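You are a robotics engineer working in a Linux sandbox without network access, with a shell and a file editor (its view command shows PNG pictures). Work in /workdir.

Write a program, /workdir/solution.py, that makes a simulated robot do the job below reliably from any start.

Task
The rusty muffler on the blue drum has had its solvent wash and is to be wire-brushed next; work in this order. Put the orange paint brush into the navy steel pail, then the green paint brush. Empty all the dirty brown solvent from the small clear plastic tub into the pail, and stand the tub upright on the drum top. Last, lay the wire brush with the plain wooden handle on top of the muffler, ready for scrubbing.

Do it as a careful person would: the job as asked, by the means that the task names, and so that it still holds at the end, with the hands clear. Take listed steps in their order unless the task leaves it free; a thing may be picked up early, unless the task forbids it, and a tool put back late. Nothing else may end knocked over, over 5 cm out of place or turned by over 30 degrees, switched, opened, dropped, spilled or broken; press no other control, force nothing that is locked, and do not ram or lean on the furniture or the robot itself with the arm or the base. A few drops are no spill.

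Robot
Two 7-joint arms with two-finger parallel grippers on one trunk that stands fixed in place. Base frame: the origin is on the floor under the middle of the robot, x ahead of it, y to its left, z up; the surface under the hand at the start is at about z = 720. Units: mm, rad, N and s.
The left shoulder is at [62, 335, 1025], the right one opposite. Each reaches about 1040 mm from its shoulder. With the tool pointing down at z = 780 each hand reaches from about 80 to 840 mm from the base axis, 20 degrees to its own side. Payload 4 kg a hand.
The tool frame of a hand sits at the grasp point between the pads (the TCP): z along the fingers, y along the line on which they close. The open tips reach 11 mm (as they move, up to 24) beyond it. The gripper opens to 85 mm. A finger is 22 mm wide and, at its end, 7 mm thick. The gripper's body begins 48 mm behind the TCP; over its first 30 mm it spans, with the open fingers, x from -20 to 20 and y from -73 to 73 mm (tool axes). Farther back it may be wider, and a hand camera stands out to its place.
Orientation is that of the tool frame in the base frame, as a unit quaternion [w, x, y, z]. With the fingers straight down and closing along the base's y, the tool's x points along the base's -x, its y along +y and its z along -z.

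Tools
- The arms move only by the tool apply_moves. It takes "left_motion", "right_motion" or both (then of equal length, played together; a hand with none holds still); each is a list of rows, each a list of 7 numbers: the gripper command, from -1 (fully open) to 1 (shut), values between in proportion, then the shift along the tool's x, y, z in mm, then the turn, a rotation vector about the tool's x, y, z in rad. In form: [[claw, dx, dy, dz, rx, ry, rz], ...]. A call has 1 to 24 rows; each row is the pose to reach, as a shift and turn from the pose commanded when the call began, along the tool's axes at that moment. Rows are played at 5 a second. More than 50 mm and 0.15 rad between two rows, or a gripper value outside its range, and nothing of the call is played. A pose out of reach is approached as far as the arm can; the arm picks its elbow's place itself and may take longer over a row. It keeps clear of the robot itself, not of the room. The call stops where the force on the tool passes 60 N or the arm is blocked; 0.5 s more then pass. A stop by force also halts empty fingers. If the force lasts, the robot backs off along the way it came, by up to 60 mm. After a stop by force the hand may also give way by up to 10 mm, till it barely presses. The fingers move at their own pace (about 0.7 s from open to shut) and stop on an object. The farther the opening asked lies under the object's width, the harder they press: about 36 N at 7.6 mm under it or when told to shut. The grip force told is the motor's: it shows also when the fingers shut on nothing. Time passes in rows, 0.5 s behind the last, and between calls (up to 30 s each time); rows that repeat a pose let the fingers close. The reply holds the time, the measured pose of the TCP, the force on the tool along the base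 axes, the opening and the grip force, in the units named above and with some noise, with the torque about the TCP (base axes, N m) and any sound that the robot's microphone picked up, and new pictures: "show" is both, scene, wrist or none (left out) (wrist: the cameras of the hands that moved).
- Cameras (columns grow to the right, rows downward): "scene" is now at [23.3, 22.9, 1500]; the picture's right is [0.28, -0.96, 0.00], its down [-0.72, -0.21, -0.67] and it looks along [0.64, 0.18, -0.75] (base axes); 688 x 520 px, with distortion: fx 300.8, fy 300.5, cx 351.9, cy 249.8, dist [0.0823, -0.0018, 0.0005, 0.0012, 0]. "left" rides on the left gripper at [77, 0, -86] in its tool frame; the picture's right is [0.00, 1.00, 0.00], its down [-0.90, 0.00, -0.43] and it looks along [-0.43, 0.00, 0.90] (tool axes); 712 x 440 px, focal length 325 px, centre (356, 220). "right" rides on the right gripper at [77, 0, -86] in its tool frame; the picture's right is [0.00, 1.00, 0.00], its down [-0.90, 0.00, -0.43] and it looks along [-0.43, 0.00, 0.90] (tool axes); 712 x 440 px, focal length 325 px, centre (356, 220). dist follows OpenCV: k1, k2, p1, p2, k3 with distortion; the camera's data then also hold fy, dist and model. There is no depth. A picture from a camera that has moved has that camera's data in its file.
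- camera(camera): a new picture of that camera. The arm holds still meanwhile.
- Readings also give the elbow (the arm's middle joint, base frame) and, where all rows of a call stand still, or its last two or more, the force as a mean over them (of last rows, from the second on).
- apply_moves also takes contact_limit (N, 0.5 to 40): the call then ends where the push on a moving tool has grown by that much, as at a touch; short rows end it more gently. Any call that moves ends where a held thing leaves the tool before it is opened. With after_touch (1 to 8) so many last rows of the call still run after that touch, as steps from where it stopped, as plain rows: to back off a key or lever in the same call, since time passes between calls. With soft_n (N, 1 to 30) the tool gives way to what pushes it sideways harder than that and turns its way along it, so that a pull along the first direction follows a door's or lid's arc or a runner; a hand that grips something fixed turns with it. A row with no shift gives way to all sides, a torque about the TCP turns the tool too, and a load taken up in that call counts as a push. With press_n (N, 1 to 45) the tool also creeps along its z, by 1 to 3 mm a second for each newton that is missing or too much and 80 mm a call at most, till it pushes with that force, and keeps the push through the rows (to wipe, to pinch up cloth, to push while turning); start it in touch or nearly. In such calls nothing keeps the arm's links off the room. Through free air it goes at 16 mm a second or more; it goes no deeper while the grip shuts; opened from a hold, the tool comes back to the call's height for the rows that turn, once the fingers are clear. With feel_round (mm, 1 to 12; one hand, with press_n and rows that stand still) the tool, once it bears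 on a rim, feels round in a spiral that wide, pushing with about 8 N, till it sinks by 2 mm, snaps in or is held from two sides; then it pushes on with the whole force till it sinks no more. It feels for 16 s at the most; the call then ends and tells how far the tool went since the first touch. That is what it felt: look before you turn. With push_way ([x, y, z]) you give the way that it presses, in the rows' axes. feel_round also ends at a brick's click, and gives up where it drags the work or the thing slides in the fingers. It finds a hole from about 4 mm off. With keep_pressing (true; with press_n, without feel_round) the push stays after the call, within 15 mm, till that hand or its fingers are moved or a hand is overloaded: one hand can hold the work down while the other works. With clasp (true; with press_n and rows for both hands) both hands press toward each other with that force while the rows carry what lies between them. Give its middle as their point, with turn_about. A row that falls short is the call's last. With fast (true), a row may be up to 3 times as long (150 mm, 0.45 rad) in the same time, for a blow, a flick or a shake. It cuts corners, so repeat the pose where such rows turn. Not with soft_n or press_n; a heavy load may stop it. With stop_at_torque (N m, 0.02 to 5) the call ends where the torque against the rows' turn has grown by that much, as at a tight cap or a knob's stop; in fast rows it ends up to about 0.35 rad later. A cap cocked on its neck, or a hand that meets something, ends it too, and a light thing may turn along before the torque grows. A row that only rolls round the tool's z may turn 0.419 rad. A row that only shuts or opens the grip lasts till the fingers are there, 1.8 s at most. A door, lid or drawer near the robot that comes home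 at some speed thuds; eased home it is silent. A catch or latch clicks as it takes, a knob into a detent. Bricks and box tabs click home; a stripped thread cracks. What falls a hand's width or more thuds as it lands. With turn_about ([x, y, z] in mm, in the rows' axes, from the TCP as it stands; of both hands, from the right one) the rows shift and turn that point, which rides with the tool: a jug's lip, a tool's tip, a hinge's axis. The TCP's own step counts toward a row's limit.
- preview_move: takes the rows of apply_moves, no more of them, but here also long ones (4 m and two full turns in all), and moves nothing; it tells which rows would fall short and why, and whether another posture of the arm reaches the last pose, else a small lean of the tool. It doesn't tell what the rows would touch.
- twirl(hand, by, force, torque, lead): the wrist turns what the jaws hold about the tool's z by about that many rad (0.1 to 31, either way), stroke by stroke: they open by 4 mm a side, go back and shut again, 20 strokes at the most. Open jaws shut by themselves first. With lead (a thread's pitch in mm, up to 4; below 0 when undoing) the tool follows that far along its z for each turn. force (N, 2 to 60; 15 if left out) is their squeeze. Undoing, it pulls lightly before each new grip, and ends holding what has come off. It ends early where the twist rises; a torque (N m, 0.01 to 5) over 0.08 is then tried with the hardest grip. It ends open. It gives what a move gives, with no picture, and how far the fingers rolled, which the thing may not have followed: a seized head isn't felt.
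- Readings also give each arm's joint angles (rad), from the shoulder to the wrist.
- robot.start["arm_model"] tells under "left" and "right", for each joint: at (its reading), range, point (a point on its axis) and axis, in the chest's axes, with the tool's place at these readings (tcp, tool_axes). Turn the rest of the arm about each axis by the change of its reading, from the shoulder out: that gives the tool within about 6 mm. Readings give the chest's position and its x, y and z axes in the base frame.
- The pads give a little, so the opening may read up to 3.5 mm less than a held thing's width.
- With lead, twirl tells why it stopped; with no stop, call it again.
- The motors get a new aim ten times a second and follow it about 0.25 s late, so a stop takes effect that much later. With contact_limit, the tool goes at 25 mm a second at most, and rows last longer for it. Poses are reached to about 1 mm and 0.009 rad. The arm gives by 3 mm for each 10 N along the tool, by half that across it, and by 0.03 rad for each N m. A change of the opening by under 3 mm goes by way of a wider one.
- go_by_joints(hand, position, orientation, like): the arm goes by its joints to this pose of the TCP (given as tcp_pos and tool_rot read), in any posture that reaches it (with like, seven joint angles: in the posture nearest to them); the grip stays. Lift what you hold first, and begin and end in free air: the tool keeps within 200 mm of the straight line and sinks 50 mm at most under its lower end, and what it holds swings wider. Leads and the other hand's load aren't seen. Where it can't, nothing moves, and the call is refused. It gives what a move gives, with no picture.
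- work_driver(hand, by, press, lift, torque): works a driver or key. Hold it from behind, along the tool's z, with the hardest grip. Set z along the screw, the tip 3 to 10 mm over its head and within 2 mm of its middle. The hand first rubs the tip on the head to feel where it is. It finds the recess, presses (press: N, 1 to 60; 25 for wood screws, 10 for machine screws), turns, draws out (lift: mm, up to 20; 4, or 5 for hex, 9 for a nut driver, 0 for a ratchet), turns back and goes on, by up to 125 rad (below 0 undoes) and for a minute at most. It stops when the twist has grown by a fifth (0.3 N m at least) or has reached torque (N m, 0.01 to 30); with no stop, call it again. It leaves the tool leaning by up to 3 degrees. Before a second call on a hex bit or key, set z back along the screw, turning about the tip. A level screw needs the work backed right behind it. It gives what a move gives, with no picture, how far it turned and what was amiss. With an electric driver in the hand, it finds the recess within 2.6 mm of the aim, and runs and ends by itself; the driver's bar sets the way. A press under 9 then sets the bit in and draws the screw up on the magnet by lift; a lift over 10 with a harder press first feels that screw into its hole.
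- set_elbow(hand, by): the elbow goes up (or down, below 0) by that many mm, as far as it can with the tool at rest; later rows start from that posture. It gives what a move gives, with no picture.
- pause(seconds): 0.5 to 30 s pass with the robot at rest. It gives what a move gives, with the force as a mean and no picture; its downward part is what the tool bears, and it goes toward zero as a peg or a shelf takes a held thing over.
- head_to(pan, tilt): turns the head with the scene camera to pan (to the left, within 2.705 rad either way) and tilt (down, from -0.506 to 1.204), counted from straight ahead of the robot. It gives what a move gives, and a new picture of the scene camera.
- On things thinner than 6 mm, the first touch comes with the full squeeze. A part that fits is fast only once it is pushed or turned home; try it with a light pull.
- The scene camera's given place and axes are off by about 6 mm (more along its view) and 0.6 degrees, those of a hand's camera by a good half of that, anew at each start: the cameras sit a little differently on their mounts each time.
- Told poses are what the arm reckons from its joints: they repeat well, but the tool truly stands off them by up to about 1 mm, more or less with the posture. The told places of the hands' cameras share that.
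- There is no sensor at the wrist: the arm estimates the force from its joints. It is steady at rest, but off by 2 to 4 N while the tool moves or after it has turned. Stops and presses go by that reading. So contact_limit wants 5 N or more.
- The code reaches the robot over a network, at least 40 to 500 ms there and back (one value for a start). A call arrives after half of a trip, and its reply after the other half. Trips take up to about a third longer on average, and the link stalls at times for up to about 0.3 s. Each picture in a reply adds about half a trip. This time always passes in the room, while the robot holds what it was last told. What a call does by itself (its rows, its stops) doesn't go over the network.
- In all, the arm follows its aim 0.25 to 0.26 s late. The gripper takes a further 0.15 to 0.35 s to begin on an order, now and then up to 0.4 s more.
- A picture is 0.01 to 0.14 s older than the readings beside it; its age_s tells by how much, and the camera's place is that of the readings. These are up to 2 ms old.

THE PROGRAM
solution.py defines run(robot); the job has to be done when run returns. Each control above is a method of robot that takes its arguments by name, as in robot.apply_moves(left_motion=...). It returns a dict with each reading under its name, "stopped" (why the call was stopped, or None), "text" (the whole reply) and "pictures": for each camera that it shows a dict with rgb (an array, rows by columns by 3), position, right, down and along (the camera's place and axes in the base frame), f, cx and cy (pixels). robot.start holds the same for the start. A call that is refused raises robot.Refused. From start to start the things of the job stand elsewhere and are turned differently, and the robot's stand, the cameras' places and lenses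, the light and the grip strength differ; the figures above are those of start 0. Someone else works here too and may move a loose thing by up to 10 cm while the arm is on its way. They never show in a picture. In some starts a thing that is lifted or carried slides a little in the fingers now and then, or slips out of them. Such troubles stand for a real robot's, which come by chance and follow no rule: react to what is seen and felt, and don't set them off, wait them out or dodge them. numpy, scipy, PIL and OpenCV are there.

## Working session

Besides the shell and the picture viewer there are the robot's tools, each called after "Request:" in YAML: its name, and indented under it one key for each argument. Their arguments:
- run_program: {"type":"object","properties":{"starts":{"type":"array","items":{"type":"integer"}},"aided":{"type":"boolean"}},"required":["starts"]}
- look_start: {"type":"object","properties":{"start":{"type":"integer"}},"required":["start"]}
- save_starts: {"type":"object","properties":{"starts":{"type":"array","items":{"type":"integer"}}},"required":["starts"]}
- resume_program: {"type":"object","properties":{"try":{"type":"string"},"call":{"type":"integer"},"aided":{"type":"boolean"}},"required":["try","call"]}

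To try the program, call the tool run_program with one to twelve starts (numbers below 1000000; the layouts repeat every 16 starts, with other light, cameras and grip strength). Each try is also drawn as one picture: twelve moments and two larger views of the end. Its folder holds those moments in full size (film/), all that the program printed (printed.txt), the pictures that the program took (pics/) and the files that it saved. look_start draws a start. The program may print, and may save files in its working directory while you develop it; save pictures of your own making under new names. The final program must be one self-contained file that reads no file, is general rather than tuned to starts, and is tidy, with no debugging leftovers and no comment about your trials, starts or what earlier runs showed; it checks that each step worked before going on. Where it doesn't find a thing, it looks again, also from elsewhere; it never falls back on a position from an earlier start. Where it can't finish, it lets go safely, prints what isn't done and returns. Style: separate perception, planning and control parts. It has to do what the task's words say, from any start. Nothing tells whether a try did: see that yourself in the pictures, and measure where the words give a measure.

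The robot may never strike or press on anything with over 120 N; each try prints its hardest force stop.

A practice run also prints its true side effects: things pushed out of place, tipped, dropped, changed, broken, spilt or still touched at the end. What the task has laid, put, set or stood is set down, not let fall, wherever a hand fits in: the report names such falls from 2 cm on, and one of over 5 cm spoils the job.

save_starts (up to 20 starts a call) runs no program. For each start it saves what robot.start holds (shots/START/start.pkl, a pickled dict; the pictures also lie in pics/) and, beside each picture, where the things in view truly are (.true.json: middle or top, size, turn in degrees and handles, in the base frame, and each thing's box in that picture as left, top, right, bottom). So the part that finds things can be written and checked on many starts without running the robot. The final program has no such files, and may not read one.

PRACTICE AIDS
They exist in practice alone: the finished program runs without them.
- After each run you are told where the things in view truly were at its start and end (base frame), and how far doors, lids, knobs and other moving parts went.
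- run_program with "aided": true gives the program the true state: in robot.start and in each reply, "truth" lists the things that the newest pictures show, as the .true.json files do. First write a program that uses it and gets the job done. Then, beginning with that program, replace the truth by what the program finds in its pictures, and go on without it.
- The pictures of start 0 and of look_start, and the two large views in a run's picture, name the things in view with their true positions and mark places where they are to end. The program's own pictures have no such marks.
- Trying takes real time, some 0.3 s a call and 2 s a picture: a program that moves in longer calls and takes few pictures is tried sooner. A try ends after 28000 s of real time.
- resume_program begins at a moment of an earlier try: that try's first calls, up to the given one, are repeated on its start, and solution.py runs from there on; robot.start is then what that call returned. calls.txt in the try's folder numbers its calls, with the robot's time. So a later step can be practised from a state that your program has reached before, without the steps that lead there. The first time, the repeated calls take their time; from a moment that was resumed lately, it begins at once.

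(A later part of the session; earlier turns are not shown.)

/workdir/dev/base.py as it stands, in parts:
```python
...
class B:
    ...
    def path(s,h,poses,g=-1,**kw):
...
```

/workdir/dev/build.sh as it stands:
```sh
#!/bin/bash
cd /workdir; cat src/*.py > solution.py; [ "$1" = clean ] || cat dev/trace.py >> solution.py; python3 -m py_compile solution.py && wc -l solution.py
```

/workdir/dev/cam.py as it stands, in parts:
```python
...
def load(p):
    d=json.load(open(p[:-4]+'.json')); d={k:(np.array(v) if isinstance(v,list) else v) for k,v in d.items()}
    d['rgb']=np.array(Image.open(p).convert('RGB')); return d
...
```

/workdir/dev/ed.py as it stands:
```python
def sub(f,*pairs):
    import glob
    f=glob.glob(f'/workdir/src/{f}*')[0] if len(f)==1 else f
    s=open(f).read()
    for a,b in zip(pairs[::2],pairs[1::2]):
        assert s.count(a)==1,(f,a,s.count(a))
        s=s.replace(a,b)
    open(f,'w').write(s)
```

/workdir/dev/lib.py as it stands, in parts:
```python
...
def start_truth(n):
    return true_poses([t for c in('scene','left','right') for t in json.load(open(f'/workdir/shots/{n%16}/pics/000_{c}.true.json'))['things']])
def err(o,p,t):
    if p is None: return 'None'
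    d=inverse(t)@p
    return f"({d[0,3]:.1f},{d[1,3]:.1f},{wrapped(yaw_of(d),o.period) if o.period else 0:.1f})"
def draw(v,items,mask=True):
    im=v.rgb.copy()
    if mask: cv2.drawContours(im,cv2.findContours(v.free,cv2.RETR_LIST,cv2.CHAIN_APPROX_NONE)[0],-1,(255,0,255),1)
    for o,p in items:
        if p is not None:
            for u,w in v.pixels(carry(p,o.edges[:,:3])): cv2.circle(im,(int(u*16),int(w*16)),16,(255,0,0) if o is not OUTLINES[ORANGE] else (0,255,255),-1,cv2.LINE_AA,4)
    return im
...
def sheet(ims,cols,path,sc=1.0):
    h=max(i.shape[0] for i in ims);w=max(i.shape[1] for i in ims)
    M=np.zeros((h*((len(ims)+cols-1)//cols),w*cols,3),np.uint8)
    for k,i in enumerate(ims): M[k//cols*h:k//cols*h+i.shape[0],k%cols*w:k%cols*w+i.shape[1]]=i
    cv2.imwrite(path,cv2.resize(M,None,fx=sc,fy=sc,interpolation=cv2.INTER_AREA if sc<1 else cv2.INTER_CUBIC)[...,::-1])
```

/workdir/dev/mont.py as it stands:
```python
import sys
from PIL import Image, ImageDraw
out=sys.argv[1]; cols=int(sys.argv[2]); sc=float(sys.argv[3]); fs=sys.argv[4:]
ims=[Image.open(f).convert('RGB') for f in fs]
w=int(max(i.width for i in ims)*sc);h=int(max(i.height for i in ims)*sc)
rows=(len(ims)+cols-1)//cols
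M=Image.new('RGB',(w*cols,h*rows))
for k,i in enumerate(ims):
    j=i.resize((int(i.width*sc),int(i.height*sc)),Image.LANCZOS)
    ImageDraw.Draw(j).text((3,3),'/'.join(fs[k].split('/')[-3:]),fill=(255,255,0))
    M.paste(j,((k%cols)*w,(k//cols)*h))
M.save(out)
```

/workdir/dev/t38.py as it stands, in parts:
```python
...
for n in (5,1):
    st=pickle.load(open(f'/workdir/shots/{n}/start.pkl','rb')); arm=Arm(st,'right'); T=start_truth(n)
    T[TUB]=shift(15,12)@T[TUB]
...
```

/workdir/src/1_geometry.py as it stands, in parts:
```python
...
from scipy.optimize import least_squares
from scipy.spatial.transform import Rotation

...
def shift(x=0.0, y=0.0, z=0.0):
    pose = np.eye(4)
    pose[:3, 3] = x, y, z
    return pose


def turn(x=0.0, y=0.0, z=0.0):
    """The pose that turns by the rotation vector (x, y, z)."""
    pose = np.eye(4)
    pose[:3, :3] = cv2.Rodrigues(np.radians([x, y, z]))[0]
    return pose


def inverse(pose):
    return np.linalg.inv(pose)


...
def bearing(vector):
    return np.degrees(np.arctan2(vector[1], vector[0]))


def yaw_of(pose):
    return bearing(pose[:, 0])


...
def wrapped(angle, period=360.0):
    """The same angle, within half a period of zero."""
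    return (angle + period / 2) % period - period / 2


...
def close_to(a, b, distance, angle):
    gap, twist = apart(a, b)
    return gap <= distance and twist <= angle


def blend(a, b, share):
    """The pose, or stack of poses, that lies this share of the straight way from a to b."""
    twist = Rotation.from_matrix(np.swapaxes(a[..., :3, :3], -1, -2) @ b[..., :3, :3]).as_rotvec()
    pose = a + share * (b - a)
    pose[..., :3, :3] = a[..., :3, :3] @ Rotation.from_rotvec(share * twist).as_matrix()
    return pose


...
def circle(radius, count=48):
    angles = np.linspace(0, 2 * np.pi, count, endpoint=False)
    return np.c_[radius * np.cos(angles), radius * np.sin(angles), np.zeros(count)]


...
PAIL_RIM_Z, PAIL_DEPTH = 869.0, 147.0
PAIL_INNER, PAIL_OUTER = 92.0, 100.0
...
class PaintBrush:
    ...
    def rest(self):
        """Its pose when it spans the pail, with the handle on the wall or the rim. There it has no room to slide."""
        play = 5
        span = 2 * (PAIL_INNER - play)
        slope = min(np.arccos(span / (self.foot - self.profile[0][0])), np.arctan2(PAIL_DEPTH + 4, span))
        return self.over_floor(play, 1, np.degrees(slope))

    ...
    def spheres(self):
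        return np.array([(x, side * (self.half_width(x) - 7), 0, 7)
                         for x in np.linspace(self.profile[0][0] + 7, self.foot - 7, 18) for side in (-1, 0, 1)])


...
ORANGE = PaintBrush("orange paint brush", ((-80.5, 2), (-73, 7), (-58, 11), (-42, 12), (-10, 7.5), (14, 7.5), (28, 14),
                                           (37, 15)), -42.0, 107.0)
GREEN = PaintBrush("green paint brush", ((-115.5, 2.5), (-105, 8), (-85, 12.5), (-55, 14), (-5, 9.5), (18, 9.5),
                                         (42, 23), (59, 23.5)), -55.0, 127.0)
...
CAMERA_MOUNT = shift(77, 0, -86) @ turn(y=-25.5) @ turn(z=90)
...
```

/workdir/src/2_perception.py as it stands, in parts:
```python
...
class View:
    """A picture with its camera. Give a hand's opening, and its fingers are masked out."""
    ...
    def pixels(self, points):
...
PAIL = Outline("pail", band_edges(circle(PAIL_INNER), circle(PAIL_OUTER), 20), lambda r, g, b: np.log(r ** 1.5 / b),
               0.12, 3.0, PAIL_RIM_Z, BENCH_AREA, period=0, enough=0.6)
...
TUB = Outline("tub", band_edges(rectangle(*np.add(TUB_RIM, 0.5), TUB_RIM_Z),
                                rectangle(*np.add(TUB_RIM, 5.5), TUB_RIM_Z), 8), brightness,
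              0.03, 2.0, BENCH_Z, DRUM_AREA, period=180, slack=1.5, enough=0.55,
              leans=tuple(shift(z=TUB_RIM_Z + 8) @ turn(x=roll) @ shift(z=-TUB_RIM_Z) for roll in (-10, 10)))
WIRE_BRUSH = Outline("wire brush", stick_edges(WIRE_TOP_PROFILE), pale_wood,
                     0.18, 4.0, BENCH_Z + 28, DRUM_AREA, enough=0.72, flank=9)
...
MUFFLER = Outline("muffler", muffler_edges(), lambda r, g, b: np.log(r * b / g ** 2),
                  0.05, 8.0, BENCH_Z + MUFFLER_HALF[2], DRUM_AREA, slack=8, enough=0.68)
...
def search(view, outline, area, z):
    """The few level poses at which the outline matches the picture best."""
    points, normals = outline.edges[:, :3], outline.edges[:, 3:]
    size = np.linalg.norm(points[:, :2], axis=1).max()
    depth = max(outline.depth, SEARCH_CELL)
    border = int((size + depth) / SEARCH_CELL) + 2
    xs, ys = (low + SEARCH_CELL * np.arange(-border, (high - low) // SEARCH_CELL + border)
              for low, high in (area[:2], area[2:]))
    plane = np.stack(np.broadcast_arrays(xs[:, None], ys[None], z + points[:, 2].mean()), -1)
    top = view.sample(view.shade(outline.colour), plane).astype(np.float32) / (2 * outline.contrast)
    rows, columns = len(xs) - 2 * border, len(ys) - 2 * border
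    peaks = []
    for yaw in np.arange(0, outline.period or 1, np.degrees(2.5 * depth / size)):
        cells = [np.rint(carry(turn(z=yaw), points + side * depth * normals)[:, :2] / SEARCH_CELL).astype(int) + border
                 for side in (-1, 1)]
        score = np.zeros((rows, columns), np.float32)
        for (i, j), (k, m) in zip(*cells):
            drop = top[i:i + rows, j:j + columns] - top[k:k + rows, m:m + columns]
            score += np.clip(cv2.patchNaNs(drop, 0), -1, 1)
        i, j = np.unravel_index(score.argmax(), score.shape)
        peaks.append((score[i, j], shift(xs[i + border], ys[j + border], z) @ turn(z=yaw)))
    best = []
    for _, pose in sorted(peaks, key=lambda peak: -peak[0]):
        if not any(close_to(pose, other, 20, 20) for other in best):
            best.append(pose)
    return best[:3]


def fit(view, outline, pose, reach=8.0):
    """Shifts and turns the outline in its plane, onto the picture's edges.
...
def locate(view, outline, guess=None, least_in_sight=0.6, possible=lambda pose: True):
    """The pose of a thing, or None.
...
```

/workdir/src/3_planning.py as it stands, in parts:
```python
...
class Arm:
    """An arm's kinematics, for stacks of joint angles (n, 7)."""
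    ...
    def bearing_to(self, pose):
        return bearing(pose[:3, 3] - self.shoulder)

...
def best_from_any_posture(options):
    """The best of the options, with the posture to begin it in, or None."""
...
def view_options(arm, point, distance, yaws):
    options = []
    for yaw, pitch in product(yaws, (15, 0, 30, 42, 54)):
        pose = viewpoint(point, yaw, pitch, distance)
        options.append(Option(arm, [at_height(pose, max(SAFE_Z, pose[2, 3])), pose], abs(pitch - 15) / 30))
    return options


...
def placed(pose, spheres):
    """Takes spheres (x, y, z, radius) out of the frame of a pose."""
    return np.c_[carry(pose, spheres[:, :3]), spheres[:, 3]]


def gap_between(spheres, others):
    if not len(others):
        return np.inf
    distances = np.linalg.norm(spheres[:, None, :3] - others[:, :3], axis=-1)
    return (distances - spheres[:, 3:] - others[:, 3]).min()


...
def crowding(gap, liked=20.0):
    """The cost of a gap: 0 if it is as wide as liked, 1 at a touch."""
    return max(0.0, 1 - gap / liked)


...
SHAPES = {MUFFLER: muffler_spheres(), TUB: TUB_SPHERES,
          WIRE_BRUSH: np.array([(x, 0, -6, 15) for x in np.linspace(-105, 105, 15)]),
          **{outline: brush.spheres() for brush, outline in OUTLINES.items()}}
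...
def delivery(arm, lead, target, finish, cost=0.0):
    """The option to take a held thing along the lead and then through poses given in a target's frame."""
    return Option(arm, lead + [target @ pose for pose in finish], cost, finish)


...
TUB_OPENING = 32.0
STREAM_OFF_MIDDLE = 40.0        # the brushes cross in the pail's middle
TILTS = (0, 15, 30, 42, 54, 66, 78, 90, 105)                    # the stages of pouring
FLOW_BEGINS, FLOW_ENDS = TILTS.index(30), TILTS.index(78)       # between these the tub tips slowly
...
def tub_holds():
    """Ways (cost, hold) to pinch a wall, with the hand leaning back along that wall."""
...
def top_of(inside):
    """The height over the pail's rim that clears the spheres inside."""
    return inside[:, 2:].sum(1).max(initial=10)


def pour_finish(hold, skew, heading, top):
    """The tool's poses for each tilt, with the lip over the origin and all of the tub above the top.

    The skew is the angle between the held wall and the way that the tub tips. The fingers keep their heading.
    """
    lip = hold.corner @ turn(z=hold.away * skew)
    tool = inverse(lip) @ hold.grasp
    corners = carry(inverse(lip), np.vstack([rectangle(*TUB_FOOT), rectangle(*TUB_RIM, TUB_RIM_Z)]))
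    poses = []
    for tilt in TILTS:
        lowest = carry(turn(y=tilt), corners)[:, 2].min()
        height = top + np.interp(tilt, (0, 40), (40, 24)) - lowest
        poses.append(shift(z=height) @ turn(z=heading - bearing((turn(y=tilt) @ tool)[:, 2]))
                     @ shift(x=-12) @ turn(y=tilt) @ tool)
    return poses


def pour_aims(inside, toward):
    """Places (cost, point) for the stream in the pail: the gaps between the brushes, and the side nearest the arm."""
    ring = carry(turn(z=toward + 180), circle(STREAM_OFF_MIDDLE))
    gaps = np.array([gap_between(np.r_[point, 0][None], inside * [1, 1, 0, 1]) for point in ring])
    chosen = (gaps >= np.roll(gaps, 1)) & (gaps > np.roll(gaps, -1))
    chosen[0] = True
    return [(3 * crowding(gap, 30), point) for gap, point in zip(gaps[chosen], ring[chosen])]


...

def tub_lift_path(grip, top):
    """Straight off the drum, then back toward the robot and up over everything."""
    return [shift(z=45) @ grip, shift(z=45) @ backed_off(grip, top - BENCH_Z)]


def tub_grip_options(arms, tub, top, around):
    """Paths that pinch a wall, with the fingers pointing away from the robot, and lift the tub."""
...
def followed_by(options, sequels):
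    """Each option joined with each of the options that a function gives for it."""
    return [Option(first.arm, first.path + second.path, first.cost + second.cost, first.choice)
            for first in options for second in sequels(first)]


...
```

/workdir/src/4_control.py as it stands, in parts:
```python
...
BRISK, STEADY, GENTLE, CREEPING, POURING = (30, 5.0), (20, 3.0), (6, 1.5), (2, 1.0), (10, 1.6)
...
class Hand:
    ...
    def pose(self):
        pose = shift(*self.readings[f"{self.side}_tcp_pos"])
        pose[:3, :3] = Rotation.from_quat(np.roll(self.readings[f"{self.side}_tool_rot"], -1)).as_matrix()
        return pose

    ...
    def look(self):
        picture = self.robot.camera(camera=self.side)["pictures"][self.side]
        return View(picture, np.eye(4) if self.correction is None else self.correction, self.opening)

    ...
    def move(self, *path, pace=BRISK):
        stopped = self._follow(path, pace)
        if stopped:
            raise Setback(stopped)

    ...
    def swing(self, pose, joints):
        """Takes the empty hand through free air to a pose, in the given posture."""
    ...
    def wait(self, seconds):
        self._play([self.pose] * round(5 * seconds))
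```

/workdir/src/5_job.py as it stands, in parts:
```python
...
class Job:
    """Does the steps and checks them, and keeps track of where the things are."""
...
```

View /tmp/m.png

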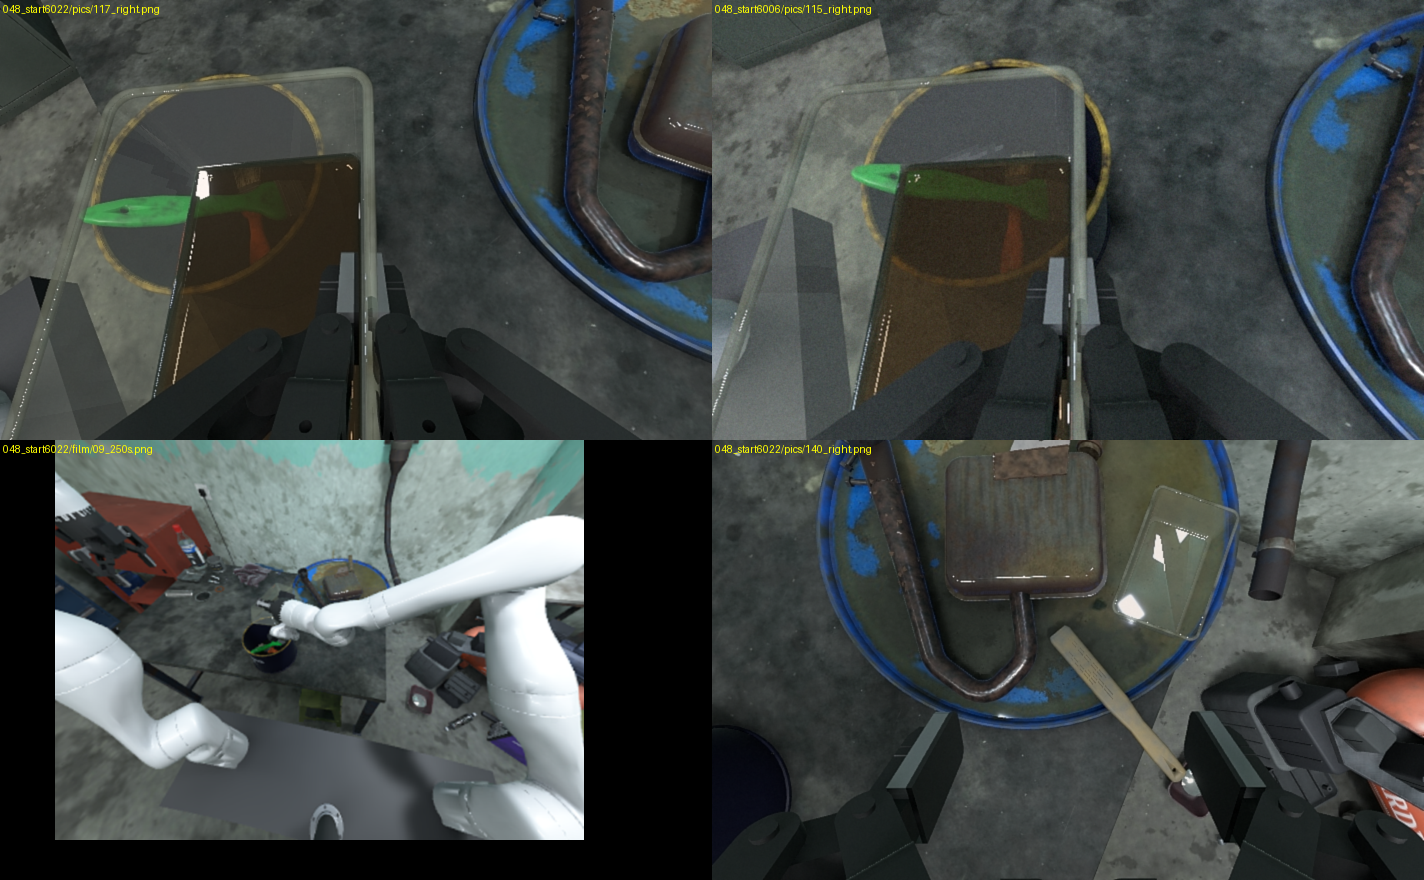

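```bash
cd /workdir/dev && cat > t39.py <<'E'
from lib import *
def pourpic(run):
    for f in sorted(glob.glob(run+'/pics/*t.json'))[::-1]:
        d=json.load(open(f)); c=np.eye(4); c[:3]=np.array([d[k] for k in('right','down','along','position')]).T
        t=c@inverse(CAMERA_MOUNT); n=int(run.split('start')[1]); P=start_truth(n)[PAIL]
        for cost,h in sorted(tub_holds(),key=lambda x:x[0]):
            tub=t@inverse(h.grasp)
            if tub[2,2]>np.cos(np.radians(1.5)) and np.linalg.norm(tub[:2,3]-P[:2,3])<170 and tub[2,3]<940: return f,t,h,P
if __name__=='__main__':
  for run in sorted(glob.glob('/workdir/runs/048_*')):
    f,t,h,P=pourpic(run); lip=(t@inverse(h.grasp)@h.corner); d=lip[:3,3]-P[:3,3]
    print(run[-4:],os.path.basename(f)[4],d.round(),'lip at',round(bearing(d)),'tips to',round(wrapped(yaw_of(lip)+45*h.away)))
E
python3 t39.py; cd ..; for r in $(ls -d runs/02[1-9]_* runs/03[0-8]_*); do echo -n "$(basename $r) "; done; cat > solution.py <<'E'
def run(robot):
    s=robot.start
    print(s['right_tcp_pos'],s['right_tool_rot'],s['right_opening'])
    print([t for t in robot.camera(camera='right')['truth'] if 'tub' in t['name']])
E
```

```text
6000 r [-11. -50. 115.] lip at -102 tips to 102
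6002 r [ 36. -35. 114.] lip at -44 tips to 117
6003 r [-11. -48. 115.] lip at -103 tips to 103
6005 r [ 38. -26. 117.] lip at -34 tips to 82
6006 r [-29. -31. 117.] lip at -133 tips to 113
6009 r [-34. -22. 116.] lip at -147 tips to 113
6010 r [ 37. -34. 117.] lip at -43 tips to 110
6016 r [-10. -49. 117.] lip at -102 tips to 102
6021 r [-29. -37. 116.] lip at -129 tips to 97
6022 r [ 14. -50. 118.] lip at -74 tips to 99
6025 r [-35. -16. 117.] lip at -155 tips to 113
6026 r [-32. -35. 117.] lip at -133 tips to 110
021_start109 022_start109 023_start109 024_start109 025_start109 026_start109 027_start109 028_start109 029_start109 030_start109 031_start109 032_start109 033_start109 034_start43 034_start48 034_start51 034_start54 035_start43 036_start48 037_start51 038_start54 
```

Request:
resume_program:
  try: "048_start6022"
  call: 91
  aided: true

```text
start 6022: the program ran to its end; ended at 229 s after 1 calls; force stops 0; side effects: tub is still touched; picture: runs/049_start6022/film.png
truly, at the start (base frame, mm): orange paint brush middle [550.0, 67.0, 726.0], turned 78.0 degrees; navy steel pail middle [435.0, 330.0, 795.0], turned -118.0 degrees; green paint brush middle [453.0, -78.0, 726.0], turned -86.0 degrees; clear plastic tub middle [926.0, -115.0, 749.0], turned -89.0 degrees; wooden wire brush middle [757.0, -110.0, 738.0], turned 62.0 degrees; rusty muffler middle [919.0, 136.0, 767.0], turned -66.0 degrees
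truly, at the end (base frame, mm): orange paint brush middle [431.0, 331.0, 753.0], turned 73.0 degrees; navy steel pail middle [435.0, 331.0, 795.0], turned -118.0 degrees; green paint brush middle [430.0, 330.0, 804.0], turned -14.0 degrees; clear plastic tub middle [439.0, 186.0, 960.0], turned -37.0 degrees; wooden wire brush middle [757.0, -110.0, 738.0], turned 62.0 degrees; rusty muffler middle [919.0, 136.0, 767.0], turned -66.0 degrees
[476.7, 154.2, 971.2] [-0.223, 0.834, 0.394, 0.316] 2.7
[{'name': 'clear plastic tub', 'centre': [439.0, 186.0, 960.0], 'size': [106.0, 169.0, 58.0], 'yaw': -37.0, 'tilt': 0, 'foot_top_z': [931.0, 989.0]}]
```

```bash
cd /workdir; ls runs/025_start109; grep -rl "spilled" runs/02* runs/03* 2>/dev/null | head -3
cat > dev/pour_exp.py <<'E'

def run(robot):
    job=Job(robot); h=job.hand=job.hands['right']; L=job.hands['left']
    h.asked_opening=0.0; h.held_width=h.opening
    t=[t for t in robot.camera(camera='right')['truth'] if 'tub' in t['name']][0]
    c=np.array(t['centre'])
    hold=min((hd for _,hd in tub_holds()),key=lambda hd:np.linalg.norm((h.pose@inverse(hd.grasp)@shift(z=29))[:3,3]-c)+300*(1-(h.pose@inverse(hd.grasp))[2,2]))
    pail=shift(435,331,PAIL_RIM_Z)
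    top=top_of(placed(GREEN.rest(),GREEN.spheres()))
    def path_for(x,y):
        fin=pour_finish(hold,45,bearing(h.pose[:,2]),top); lip=(fin[0]@inverse(hold.grasp)@hold.corner)[:2,3]
        return [pail@shift(x-lip[0],y-lip[1])@p for p in fin]
    path=path_for(*AIM)
    if MODE=='spill':
        home=h.pose
        h.move(*path[:3],pace=STEADY); h.move(blend(path[2],path[3],0.55),pace=POURING); h.wait(1); h.move(*path[2::-1],pace=STEADY); h.wait(1); h.move(home,pace=STEADY); return
    if MODE=='look':
        o=best_from_any_posture(view_options(L.arm,(440,310,850),260,[-60,-45,-30]))
        L.swing(o.path[0],o.joints); L.move(o.path[1]); h.readings=L.readings
        h.move(*path[:FLOW_BEGINS + 1], pace=STEADY)
        for k in (3,4,5):
            for s in (0.5,1): h.move(blend(path[k-1],path[k],s),pace=POURING); L.look()
    else:
        h.move(*path[:FLOW_BEGINS + 1], pace=STEADY)
        h.move(*path[FLOW_BEGINS:FLOW_ENDS + 1], pace=PACE)
    h.move(*path[FLOW_ENDS:], pace=STEADY)
    h.wait(1.6)
E
cat > dev/pe.sh <<'E'
#!/bin/bash
cd /workdir; dev/build.sh clean >/dev/null; cat dev/pour_exp.py >> solution.py; echo "AIM=($1,$2); MODE='${3:-pour}'; PACE=${4:-POURING}" >> solution.py
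E
dev/pe.sh 14 -50 look
```

```text
calls.txt
film
film.png
pics
printed.txt
solution.py
```

Request:
resume_program:
  try: "048_start6022"
  call: 91
  aided: true

```text
start 6022: the program crashed; ended at 257 s after 15 calls; force stops 0; side effects: tub tipped; tub is still touched; something was spilt; picture: runs/050_start6022/film.png
truly, at the start (base frame, mm): orange paint brush middle [550.0, 67.0, 726.0], turned 78.0 degrees; navy steel pail middle [435.0, 330.0, 795.0], turned -118.0 degrees; green paint brush middle [453.0, -78.0, 726.0], turned -86.0 degrees; clear plastic tub middle [926.0, -115.0, 749.0], turned -89.0 degrees; wooden wire brush middle [757.0, -110.0, 738.0], turned 62.0 degrees; rusty muffler middle [919.0, 136.0, 767.0], turned -66.0 degrees
truly, at the end (base frame, mm): orange paint brush middle [432.0, 331.0, 753.0], turned 73.0 degrees; navy steel pail middle [435.0, 331.0, 795.0], turned -118.0 degrees; green paint brush middle [430.0, 330.0, 804.0], turned -14.0 degrees; clear plastic tub middle [514.0, 293.0, 1002.0], turned 84.0 degrees; wooden wire brush middle [757.0, -110.0, 738.0], turned 62.0 degrees; rusty muffler middle [919.0, 136.0, 767.0], turned -66.0 degrees
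Traceback (most recent call last):
  File "solution.py", line 1583, in run
    for s in (0.5,1): h.move(blend(path[k-1],path[k],s),pace=POURING); L.look()
                      ~~~~~~^^^^^^^^^^^^^^^^^^^^^^^^^^^^^^^^^^^^^^^^^
  File "solution.py", line 1108, in move
    stopped = self._follow(path, pace)
  File "solution.py", line 1104, in _follow
    raise Setback(f"the {self.side} arm fell short")
<run_path>.Setback: the right arm fell short
```

```bash
cd /workdir/runs/050_start6022; python3 ../../dev/mont.py /tmp/m.png 2 1 $(ls pics/*left.png | head -5 | tail -4)
```

```text
(no output)
```

View /tmp/m.png

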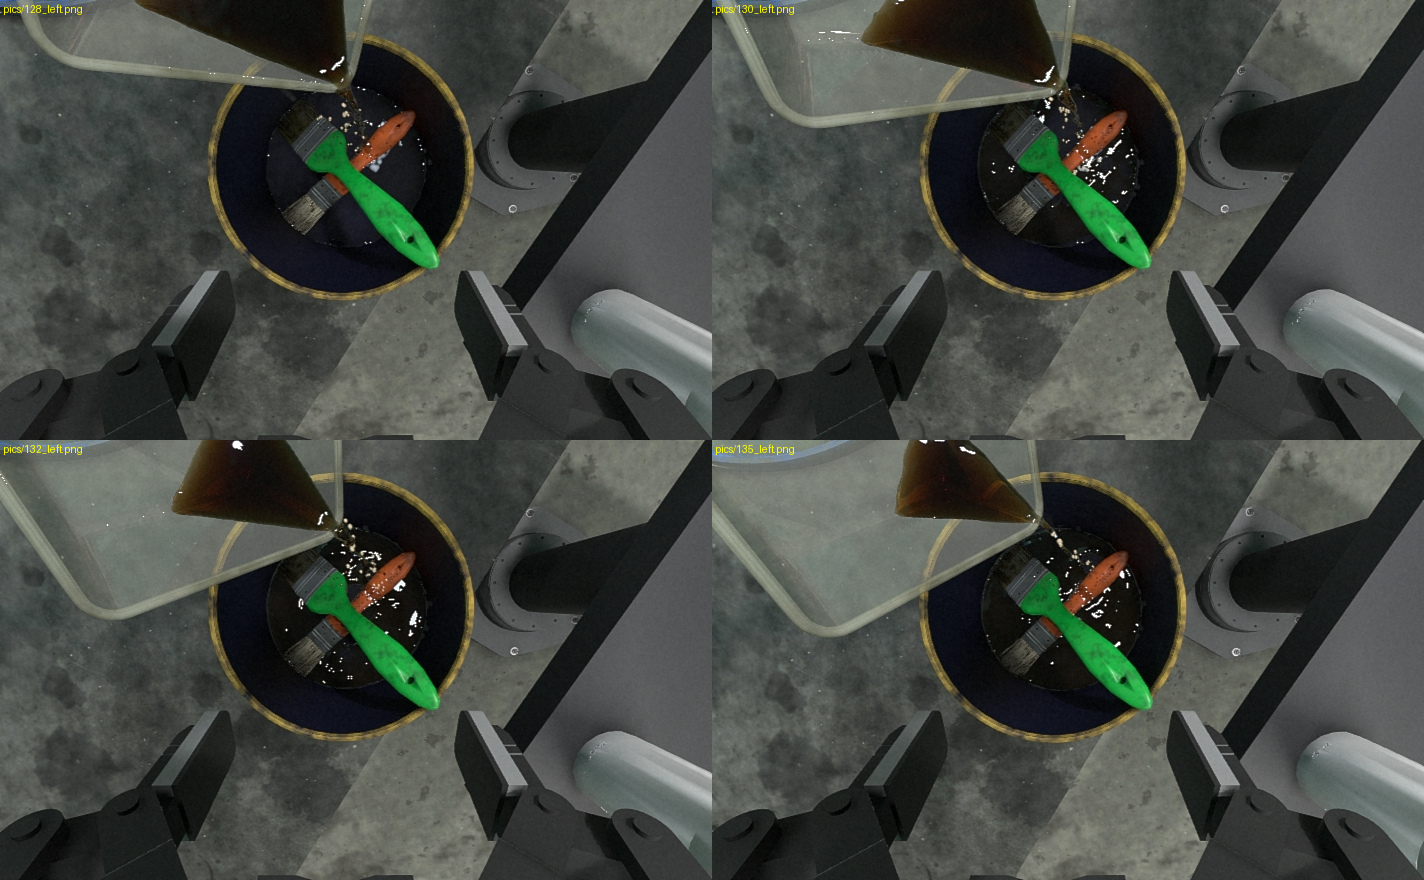

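```bash
cd /workdir; python3 - <<'E'
s=open('dev/pour_exp.py').read()
s=s.replace("    path=path_for(*AIM)\n    if MODE=='spill':\n","    if MODE in('spill','both'):\n        path=path_for(60,-260)\n").replace("h.move(home,pace=STEADY); return\n","h.move(home,pace=STEADY)\n        if MODE=='spill': return\n    path=path_for(*AIM)\n")
open('dev/pour_exp.py','w').write(s)
E
dev/pe.sh 14 -50 spill
```

```text
(no output)
```

Request:
resume_program:
  try: "048_start6022"
  call: 91
  aided: true

```text
start 6022: the program ran to its end; ended at 250 s after 8 calls; force stops 0; side effects: spilled 14 ml or g; tub is still touched; something was spilt; picture: runs/051_start6022/film.png
truly, at the start (base frame, mm): orange paint brush middle [550.0, 67.0, 726.0], turned 78.0 degrees; navy steel pail middle [435.0, 330.0, 795.0], turned -118.0 degrees; green paint brush middle [453.0, -78.0, 726.0], turned -86.0 degrees; clear plastic tub middle [926.0, -115.0, 749.0], turned -89.0 degrees; wooden wire brush middle [757.0, -110.0, 738.0], turned 62.0 degrees; rusty muffler middle [919.0, 136.0, 767.0], turned -66.0 degrees
truly, at the end (base frame, mm): orange paint brush middle [431.0, 331.0, 753.0], turned 73.0 degrees; navy steel pail middle [435.0, 331.0, 795.0], turned -118.0 degrees; green paint brush middle [430.0, 330.0, 804.0], turned -14.0 degrees; clear plastic tub middle [439.0, 186.0, 962.0], turned -37.0 degrees; wooden wire brush middle [757.0, -110.0, 738.0], turned 62.0 degrees; rusty muffler middle [919.0, 136.0, 767.0], turned -66.0 degrees
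```

```bash
cd /workdir; tail -1 runs/051_start6022/calls.txt; dev/pe.sh 14 -50 pour
```

```text
99 249.6 s apply_moves
```

Request:
resume_program:
  try: "051_start6022"
  call: 99
  aided: true

```text
start 6022: the program ran to its end; ended at 272 s after 7 calls; force stops 0; side effects: tub tipped; spilled 17 ml or g; tub is still touched; something was spilt; picture: runs/052_start6022/film.png
truly, at the start (base frame, mm): orange paint brush middle [550.0, 67.0, 726.0], turned 78.0 degrees; navy steel pail middle [435.0, 330.0, 795.0], turned -118.0 degrees; green paint brush middle [453.0, -78.0, 726.0], turned -86.0 degrees; clear plastic tub middle [926.0, -115.0, 749.0], turned -89.0 degrees; wooden wire brush middle [757.0, -110.0, 738.0], turned 62.0 degrees; rusty muffler middle [919.0, 136.0, 767.0], turned -66.0 degrees
truly, at the end (base frame, mm): orange paint brush middle [432.0, 331.0, 753.0], turned 73.0 degrees; navy steel pail middle [435.0, 331.0, 795.0], turned -118.0 degrees; green paint brush middle [430.0, 330.0, 804.0], turned -14.0 degrees; clear plastic tub middle [471.0, 280.0, 1012.0], turned 136.0 degrees; wooden wire brush middle [757.0, -110.0, 738.0], turned 62.0 degrees; rusty muffler middle [919.0, 136.0, 767.0], turned -66.0 degrees
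```

```bash
cd /workdir; dev/pe.sh -29 -31
```

```text
(no output)
```

Request:
resume_program:
  try: "051_start6022"
  call: 99
  aided: true

```text
start 6022: the program ran to its end; ended at 272 s after 7 calls; force stops 0; side effects: tub tipped; spilled 14 ml or g; tub is still touched; something was spilt; picture: runs/053_start6022/film.png
truly, at the start (base frame, mm): orange paint brush middle [550.0, 67.0, 726.0], turned 78.0 degrees; navy steel pail middle [435.0, 330.0, 795.0], turned -118.0 degrees; green paint brush middle [453.0, -78.0, 726.0], turned -86.0 degrees; clear plastic tub middle [926.0, -115.0, 749.0], turned -89.0 degrees; wooden wire brush middle [757.0, -110.0, 738.0], turned 62.0 degrees; rusty muffler middle [919.0, 136.0, 767.0], turned -66.0 degrees
truly, at the end (base frame, mm): orange paint brush middle [432.0, 331.0, 753.0], turned 73.0 degrees; navy steel pail middle [435.0, 331.0, 795.0], turned -118.0 degrees; green paint brush middle [430.0, 330.0, 804.0], turned -14.0 degrees; clear plastic tub middle [428.0, 298.0, 1012.0], turned 137.0 degrees; wooden wire brush middle [757.0, -110.0, 738.0], turned 62.0 degrees; rusty muffler middle [919.0, 136.0, 767.0], turned -66.0 degrees
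```

```bash
cd /workdir; dev/pe.sh 20 -70
```

```text
(no output)
```

Request:
resume_program:
  try: "051_start6022"
  call: 99
  aided: true

```text
start 6022: the program ran to its end; ended at 272 s after 7 calls; force stops 0; side effects: tub tipped; spilled 14 ml or g; tub is still touched; something was spilt; picture: runs/054_start6022/film.png
truly, at the start (base frame, mm): orange paint brush middle [550.0, 67.0, 726.0], turned 78.0 degrees; navy steel pail middle [435.0, 330.0, 795.0], turned -118.0 degrees; green paint brush middle [453.0, -78.0, 726.0], turned -86.0 degrees; clear plastic tub middle [926.0, -115.0, 749.0], turned -89.0 degrees; wooden wire brush middle [757.0, -110.0, 738.0], turned 62.0 degrees; rusty muffler middle [919.0, 136.0, 767.0], turned -66.0 degrees
truly, at the end (base frame, mm): orange paint brush middle [432.0, 331.0, 753.0], turned 73.0 degrees; navy steel pail middle [435.0, 331.0, 795.0], turned -118.0 degrees; green paint brush middle [430.0, 330.0, 804.0], turned -14.0 degrees; clear plastic tub middle [476.0, 260.0, 1011.0], turned 137.0 degrees; wooden wire brush middle [757.0, -110.0, 738.0], turned 62.0 degrees; rusty muffler middle [919.0, 136.0, 767.0], turned -66.0 degrees
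```

```bash
cd /workdir; dev/pe.sh 45 -35
```

```text
(no output)
```

Request:
resume_program:
  try: "051_start6022"
  call: 99
  aided: true

```text
start 6022: the program ran to its end; ended at 273 s after 7 calls; force stops 0; side effects: tub tipped; spilled 14 ml or g; tub is still touched; something was spilt; picture: runs/055_start6022/film.png
truly, at the start (base frame, mm): orange paint brush middle [550.0, 67.0, 726.0], turned 78.0 degrees; navy steel pail middle [435.0, 330.0, 795.0], turned -118.0 degrees; green paint brush middle [453.0, -78.0, 726.0], turned -86.0 degrees; clear plastic tub middle [926.0, -115.0, 749.0], turned -89.0 degrees; wooden wire brush middle [757.0, -110.0, 738.0], turned 62.0 degrees; rusty muffler middle [919.0, 136.0, 767.0], turned -66.0 degrees
truly, at the end (base frame, mm): orange paint brush middle [432.0, 331.0, 753.0], turned 73.0 degrees; navy steel pail middle [435.0, 331.0, 795.0], turned -118.0 degrees; green paint brush middle [430.0, 330.0, 804.0], turned -14.0 degrees; clear plastic tub middle [502.0, 295.0, 1012.0], turned 137.0 degrees; wooden wire brush middle [757.0, -110.0, 738.0], turned 62.0 degrees; rusty muffler middle [919.0, 136.0, 767.0], turned -66.0 degrees
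```

```bash
cd /workdir/dev; cat > t40.py <<'E'
from lib import *
ims=[]
fs=sorted(glob.glob('/workdir/runs/050_start6022/pics/*left.png'))
for f in fs[-4:]:
    v=View(load(f)); P=locate(v,PAIL,shift(435,331,PAIL_RIM_Z),0.3); P=shift(*P[:3,3]); print(os.path.basename(f),P[:2,3],v.pose[:3,3])
    g=np.arange(-90,90,0.5); X,Y=np.meshgrid(g,-g); pts=np.stack([X+P[0,3],Y+P[1,3],0*X+735],-1)
    uv=v.pixels(pts).astype(np.float32); im=cv2.remap(v.rgb,uv[...,0],uv[...,1],cv2.INTER_CUBIC)
    im=(255*(im/255)**0.55).astype(np.uint8)
    for k in range(-80,81,20): im[178:183,180+2*k]=(0,255,255); im[180+2*k,178:183]=(0,255,255)
    ims.append(im)
cv2.imwrite('/tmp/m.png',np.hstack(ims)[...,::-1])
E
python3 t40.py; cd ..; for r in 021 022 023 024 026 027 028 029 030 031 032 033; do echo -n "$r "; tail -1 runs/${r}_*/solution.py; done; dev/pe.sh 26 13
```

```text
128_left.png [439.5 332.6] [ 435.5  317.2 1109.9]
130_left.png [439.4 332.7] [ 435.5  317.2 1109.9]
132_left.png [439.4 333. ] [ 433.7  318.4 1110.2]
135_left.png [439.6 332.7] [ 425.2  317.  1108.7]
021         if c=='right': print([(t['centre'],t['yaw'],t['tilt'],t['foot_top_z']) for t in r['truth'] if 'tub' in t['name']])
022         if c=='right': print([(t['centre'],t['yaw'],t['tilt'],t['foot_top_z']) for t in r['truth'] if 'tub' in t['name']])
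023         except Failure as e: print(e)
024 AIM=(-25,20); SPILL=0; PACE=POURING
026 AIM=(60,-170); SPILL=0.55; PACE=POURING
027 AIM=(0,0); SPILL=0; PACE=POURING
028 AIM=(-10,40); SPILL=0; PACE=POURING
029 AIM=(14,-30); SPILL=0; PACE=POURING
030 AIM=(-12,-49); SPILL=0; PACE=POURING
031 AIM=(35,12); SPILL=0; PACE=POURING
032 AIM=(-25,20); SPILL=0; PACE=POURING
033 AIM=(-60,-5); SPILL=0; PACE=POURING
```

View /tmp/m.png

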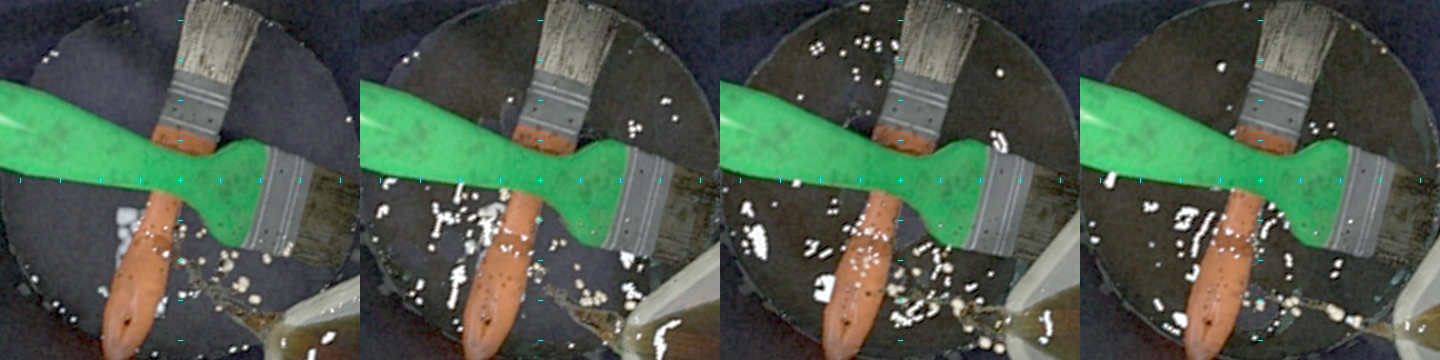

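```bash
cd /workdir; cp -r src /tmp/src_v4; python3 - <<'E'
import sys; sys.path.insert(0,'dev')
from ed import sub
s=open('src/3_planning.py').read()
a=s.index('def pour_aims('); b=s.index('def tub_lift_path')
s=s[:a]+'''def stream_spheres(hold, finish):
    """Spheres along the arcs in which the solvent falls from the lip while the tool goes through these poses."""
    arcs = np.array([(speed * np.sqrt(2 * fall / GRAVITY), 0, -fall, 4)
                     for speed, fall in product(STREAM_SPEEDS, range(45, 226, 15))])
    lips = [pose @ inverse(hold.grasp) @ hold.corner for pose in finish[FLOW_BEGINS + 1:FLOW_ENDS]]
    return np.vstack([placed(shift(*lip[:3, 3]) @ turn(z=bearing(lip[:, 2])), arcs) for lip in lips])


def lip_places(stream, inside):
    """Some unlike places (cost, pose) for the lip over the pail: the best to miss the rim and the spheres inside."""
    rim = np.c_[circle(PAIL_INNER), np.zeros(48)]
    places = []
    for x, y in product(range(-LIP_RANGE, LIP_RANGE + 1, 9), repeat=2):
        falling = stream + (x, y, 0, 0)
        if np.hypot(x, y) <= LIP_RANGE and (spare := gap_between(falling, rim) - STREAM_OFF_RIM) > 0:
            places.append((5 * crowding(gap_between(falling, inside)) + crowding(spare), shift(x, y)))
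    return unlike(places, 40, 0)


def pour_options(arm, hold, pail, inside):
    """Paths that empty the tub into the pail, past the spheres inside, off which the stream could splash."""
    options = []
    for skew, aside in product((45, 55, 65, 72), (0, -15, 15, -30)):
        finish = pour_finish(hold, skew, arm.bearing_to(pail) + aside, top_of(inside))
        options += [delivery(arm, [], pail, [place @ pose for pose in finish], cost + ((skew - 45) / 18) ** 2)
                    for cost, place in lip_places(stream_spheres(hold, finish), inside)]
    return options


'''+s[b:]
open('src/3_planning.py','w').write(s)
sub('3','''STREAM_OFF_MIDDLE = 40.0        # the brushes cross in the pail's middle
''','''GRAVITY = 9810.0
STREAM_SPEEDS = (110.0, 210.0)                                  # with which the solvent leaves the lip, in mm/s
STREAM_OFF_RIM = 24.0
LIP_RANGE = 54                                                  # how far the lip may be off the pail's middle
''',
'''        poses.append(shift(z=height) @ turn(z=heading - bearing((turn(y=tilt) @ tool)[:, 2]))
                     @ shift(x=-12) @ turn(y=tilt) @ tool)
''','''        tipped = turn(y=tilt) @ tool
        poses.append(shift(z=height) @ turn(z=heading - bearing(tipped[:, 2])) @ tipped)
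''',
'''    if not len(others):
        return np.inf
    distances = np.linalg.norm(spheres[:, None, :3] - others[:, :3], axis=-1)
    return (distances - spheres[:, 3:] - others[:, 3]).min()
''','''    return (cdist(spheres[:, :3], others[:, :3]) - spheres[:, 3:] - others[:, 3]).min(initial=np.inf)
''',
'''    rim = np.c_[circle(PAIL_INNER), np.zeros(48)]
''','''    rim = np.insert(circle(PAIL_INNER), 3, 0, axis=1)
''')
sub('1','''from scipy.spatial.transform''','''from scipy.spatial.distance import cdist
from scipy.spatial.transform''',
'''def blend(a, b, share):''','''def unlike(candidates, distance, angle):
    """Candidates (cost, pose), the cheapest first, without those that are close to a cheaper one."""
    kept = []
    for cost, pose in sorted(candidates, key=lambda candidate: candidate[0]):
        if not any(close_to(pose, other, distance, angle) for _, other in kept):
            kept.append((cost, pose))
    return kept


def blend(a, b, share):''')
sub('2','''        peaks.append((score[i, j], shift(xs[i + border], ys[j + border], z) @ turn(z=yaw)))
    best = []
    for _, pose in sorted(peaks, key=lambda peak: -peak[0]):
        if not any(close_to(pose, other, 20, 20) for other in best):
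            best.append(pose)
    return best[:3]
''','''        peaks.append((-score[i, j], shift(xs[i + border], ys[j + border], z) @ turn(z=yaw)))
    return [pose for _, pose in unlike(peaks, 20, 20)[:3]]
''')
E
awk 'length>120' src/*.py; cd dev; cat > t41.py <<'E'
from lib import *
from multiprocessing import Pool
H={0:(-60,30),1:(-88,-14),2:(-88,-165),3:(-61,15),4:(45,-31),5:(-77,-151),6:(73,-14),7:(42,-45),8:(-61,30),9:(-107,-45),10:(-88,-14),11:(-44,-120),12:(-61,15),13:(-43,-120),14:(73,-15),15:(-62,-150)}
def one(n):
    st=pickle.load(open(f'/workdir/shots/{n}/start.pkl','rb')); arms=[Arm(st,s) for s in('left','right')]; T=start_truth(n)
    M=T[MUFFLER]; ref=start_truth(1); T={**{o:shift(*(M-ref[MUFFLER])[:3,3])@ref[o] for o in (TUB,WIRE_BRUSH)},**T}
    inside=np.vstack([placed(turn(z=h)@b.rest(),b.spheres()) for h,b in zip(H[n],(ORANGE,GREEN))]); P=T[PAIL]
    around=np.vstack([placed(T[o],SHAPES[o]) for o in (MUFFLER,WIRE_BRUSH)]); t0=time.process_time()
    grips=tub_grip_options(arms,T[TUB],PAIL_RIM_Z+top_of(inside),around)
    opts=followed_by(grips,lambda g:pour_options(g.arm,g.choice,P,inside)); t1=time.process_time()
    b=best_from_any_posture(opts); t2=time.process_time()
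    fin=[inverse(P)@p for p in b.path[-len(TILTS):]]; S=stream_spheres(b.choice,fin); lip=(fin[4]@inverse(b.choice.grasp)@b.choice.corner)
    skew=np.degrees(np.arctan2(abs(lip[2,1]),abs(lip[2,0])))
    im=np.zeros((200,180,3),np.uint8); q=lambda p:(int(90+p[0]*.9),int(100-p[1]*.9)); cv2.circle(im,(90,100),83,(200,200,0),1)
    for k,s in enumerate(inside): cv2.circle(im,q(s),6,(255,128,0) if k<54 else (0,200,0),-1)
    for s in S: cv2.circle(im,q(s),2,(255,255,255),-1)
    cv2.circle(im,q(lip[:,3]),3,(255,0,255),-1); cv2.putText(im,f'{n} g{gap_between(S,inside):.0f} sk{skew:.0f}',(2,12),0,.45,(255,255,0))
    return im,f'{n}:{len(opts)} {t1-t0:.0f}+{t2-t1:.0f}s'
with Pool(2) as p: r=p.map(one,range(16))
print(*[x[1] for x in r]); sheet([x[0] for x in r],8,'/tmp/m.png')
E
OMP_NUM_THREADS=1 timeout 570 python3 t41.py
```

```text
0:2178 5+2s 1:2541 6+3s 2:2288 5+3s 3:2318 6+3s 4:2384 5+3s 5:2077 5+3s 6:2255 5+3s 7:2593 6+3s 8:2513 6+3s 9:2059 5+2s 10:2121 5+3s 11:2492 6+3s 12:2394 6+3s 13:2503 6+3s 14:2615 6+3s 15:2465 6+3s
```

View /tmp/m.png

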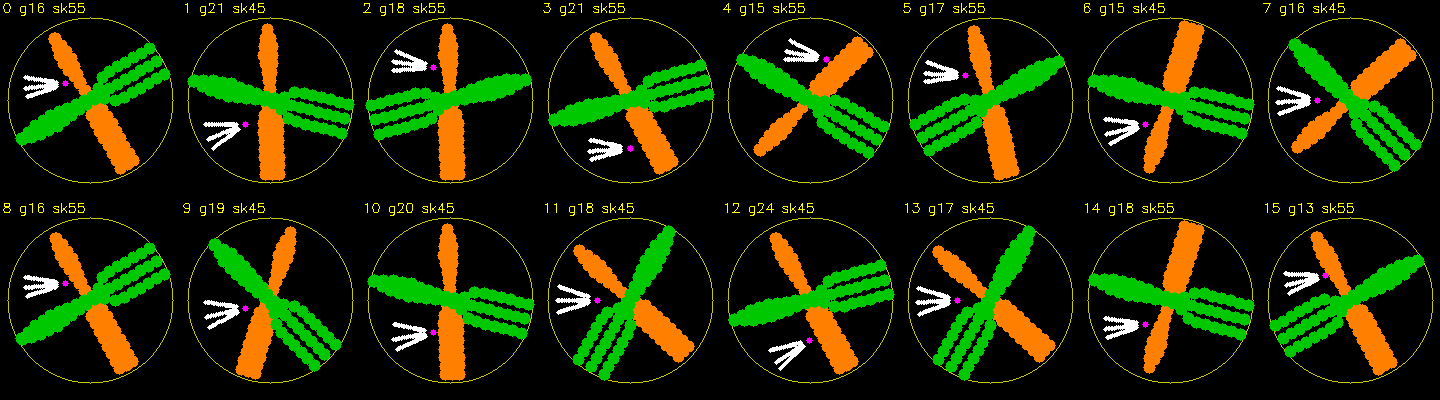

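```bash
cd /workdir; python3 - <<'E'
import sys; sys.path.insert(0,'dev')
from ed import sub
sub('3',"(5 * crowding(gap_between(falling, inside)) + crowding(spare), shift(x, y))","(4 * crowding(gap_between(falling, inside), 14) + 2 * crowding(spare), shift(x, y))")
E
cd dev; cat > t42.py <<'E'
from lib import *
ims=[]
for run in sorted(glob.glob('/workdir/runs/04[458]_*')):
    n=int(run.split('start')[1]); M=start_truth(n)[MUFFLER]; out=[]
    for f in sorted(glob.glob(run+'/pics/*t.png'))[-5:]:
        v=View(load(f),opening=27); t=v.told@inverse(CAMERA_MOUNT)
        if np.linalg.norm(t[:2,3]-M[:2,3])<110 and t[2,3]<900:
            p=locate(v,MUFFLER,M,0.25); g,a,c=fit(v,MUFFLER,M)
            out.append(f"{err(MUFFLER,p,M)} {a:.2f},{c:.2f}")
            if n in(4000,6005): ims.append(draw(v,[(MUFFLER,p)]))
    print(n,*out)
sheet(ims,2,'/tmp/m.png',0.8)
E
python3 t42.py | paste - - -
```

```text
4000 None 0.36,0.23 None 0.36,0.19	4001 None 0.38,0.23	4002 (6.7,6.3,-0.3) 0.43,0.34
4003 None 0.39,0.26	4004 (-3.5,0.8,-1.3) 0.38,0.30	4005 (9.2,3.1,-0.5) 0.61,0.51
4006 (9.2,3.3,-0.5) 0.61,0.45	4007 (-0.6,-0.6,-0.7) 0.40,0.31	4008 None 0.40,0.25
4009 (5.8,6.5,-1.0) 0.61,0.47	4010 (6.1,-1.3,-1.3) 0.61,0.46	4011 None 0.40,0.25
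4012 (4.2,-6.3,-0.5) 0.38,0.29	4013 (3.3,6.7,-1.5) 0.40,0.27	4014 (3.5,4.4,-1.4) 0.41,0.28
4015 (-2.2,-0.3,-0.2) 0.38,0.28	5008	5009 None 0.41,0.23
5010 (2.8,4.0,-1.3) 0.42,0.32	5011 None 0.41,0.25 None 0.39,0.21	5012 None 0.41,0.27
5013 (5.0,8.9,-0.6) 0.62,0.46	5014 (12.3,3.8,-0.4) 0.61,0.50	5015 (-0.3,0.2,-0.4) 0.37,0.28
6000 (2.5,7.2,-0.5) 0.38,0.29	6002 (4.9,3.9,0.3) 0.43,0.34	6003 (4.6,-1.0,-0.0) 0.41,0.33
6005 (0.4,-1.3,1.3) 0.35,0.26	6006 None 0.37,0.25	6009 (7.2,4.0,-0.1) 0.38,0.29
6010 None 0.38,0.24	6016 None 0.38,0.21	6021 (2.2,4.1,-0.0) 0.35,0.26
6022 (6.5,-0.7,-0.2) 0.35,0.26	6025 (6.2,6.5,-1.3) 0.37,0.29	6026 None 0.39,0.24
```

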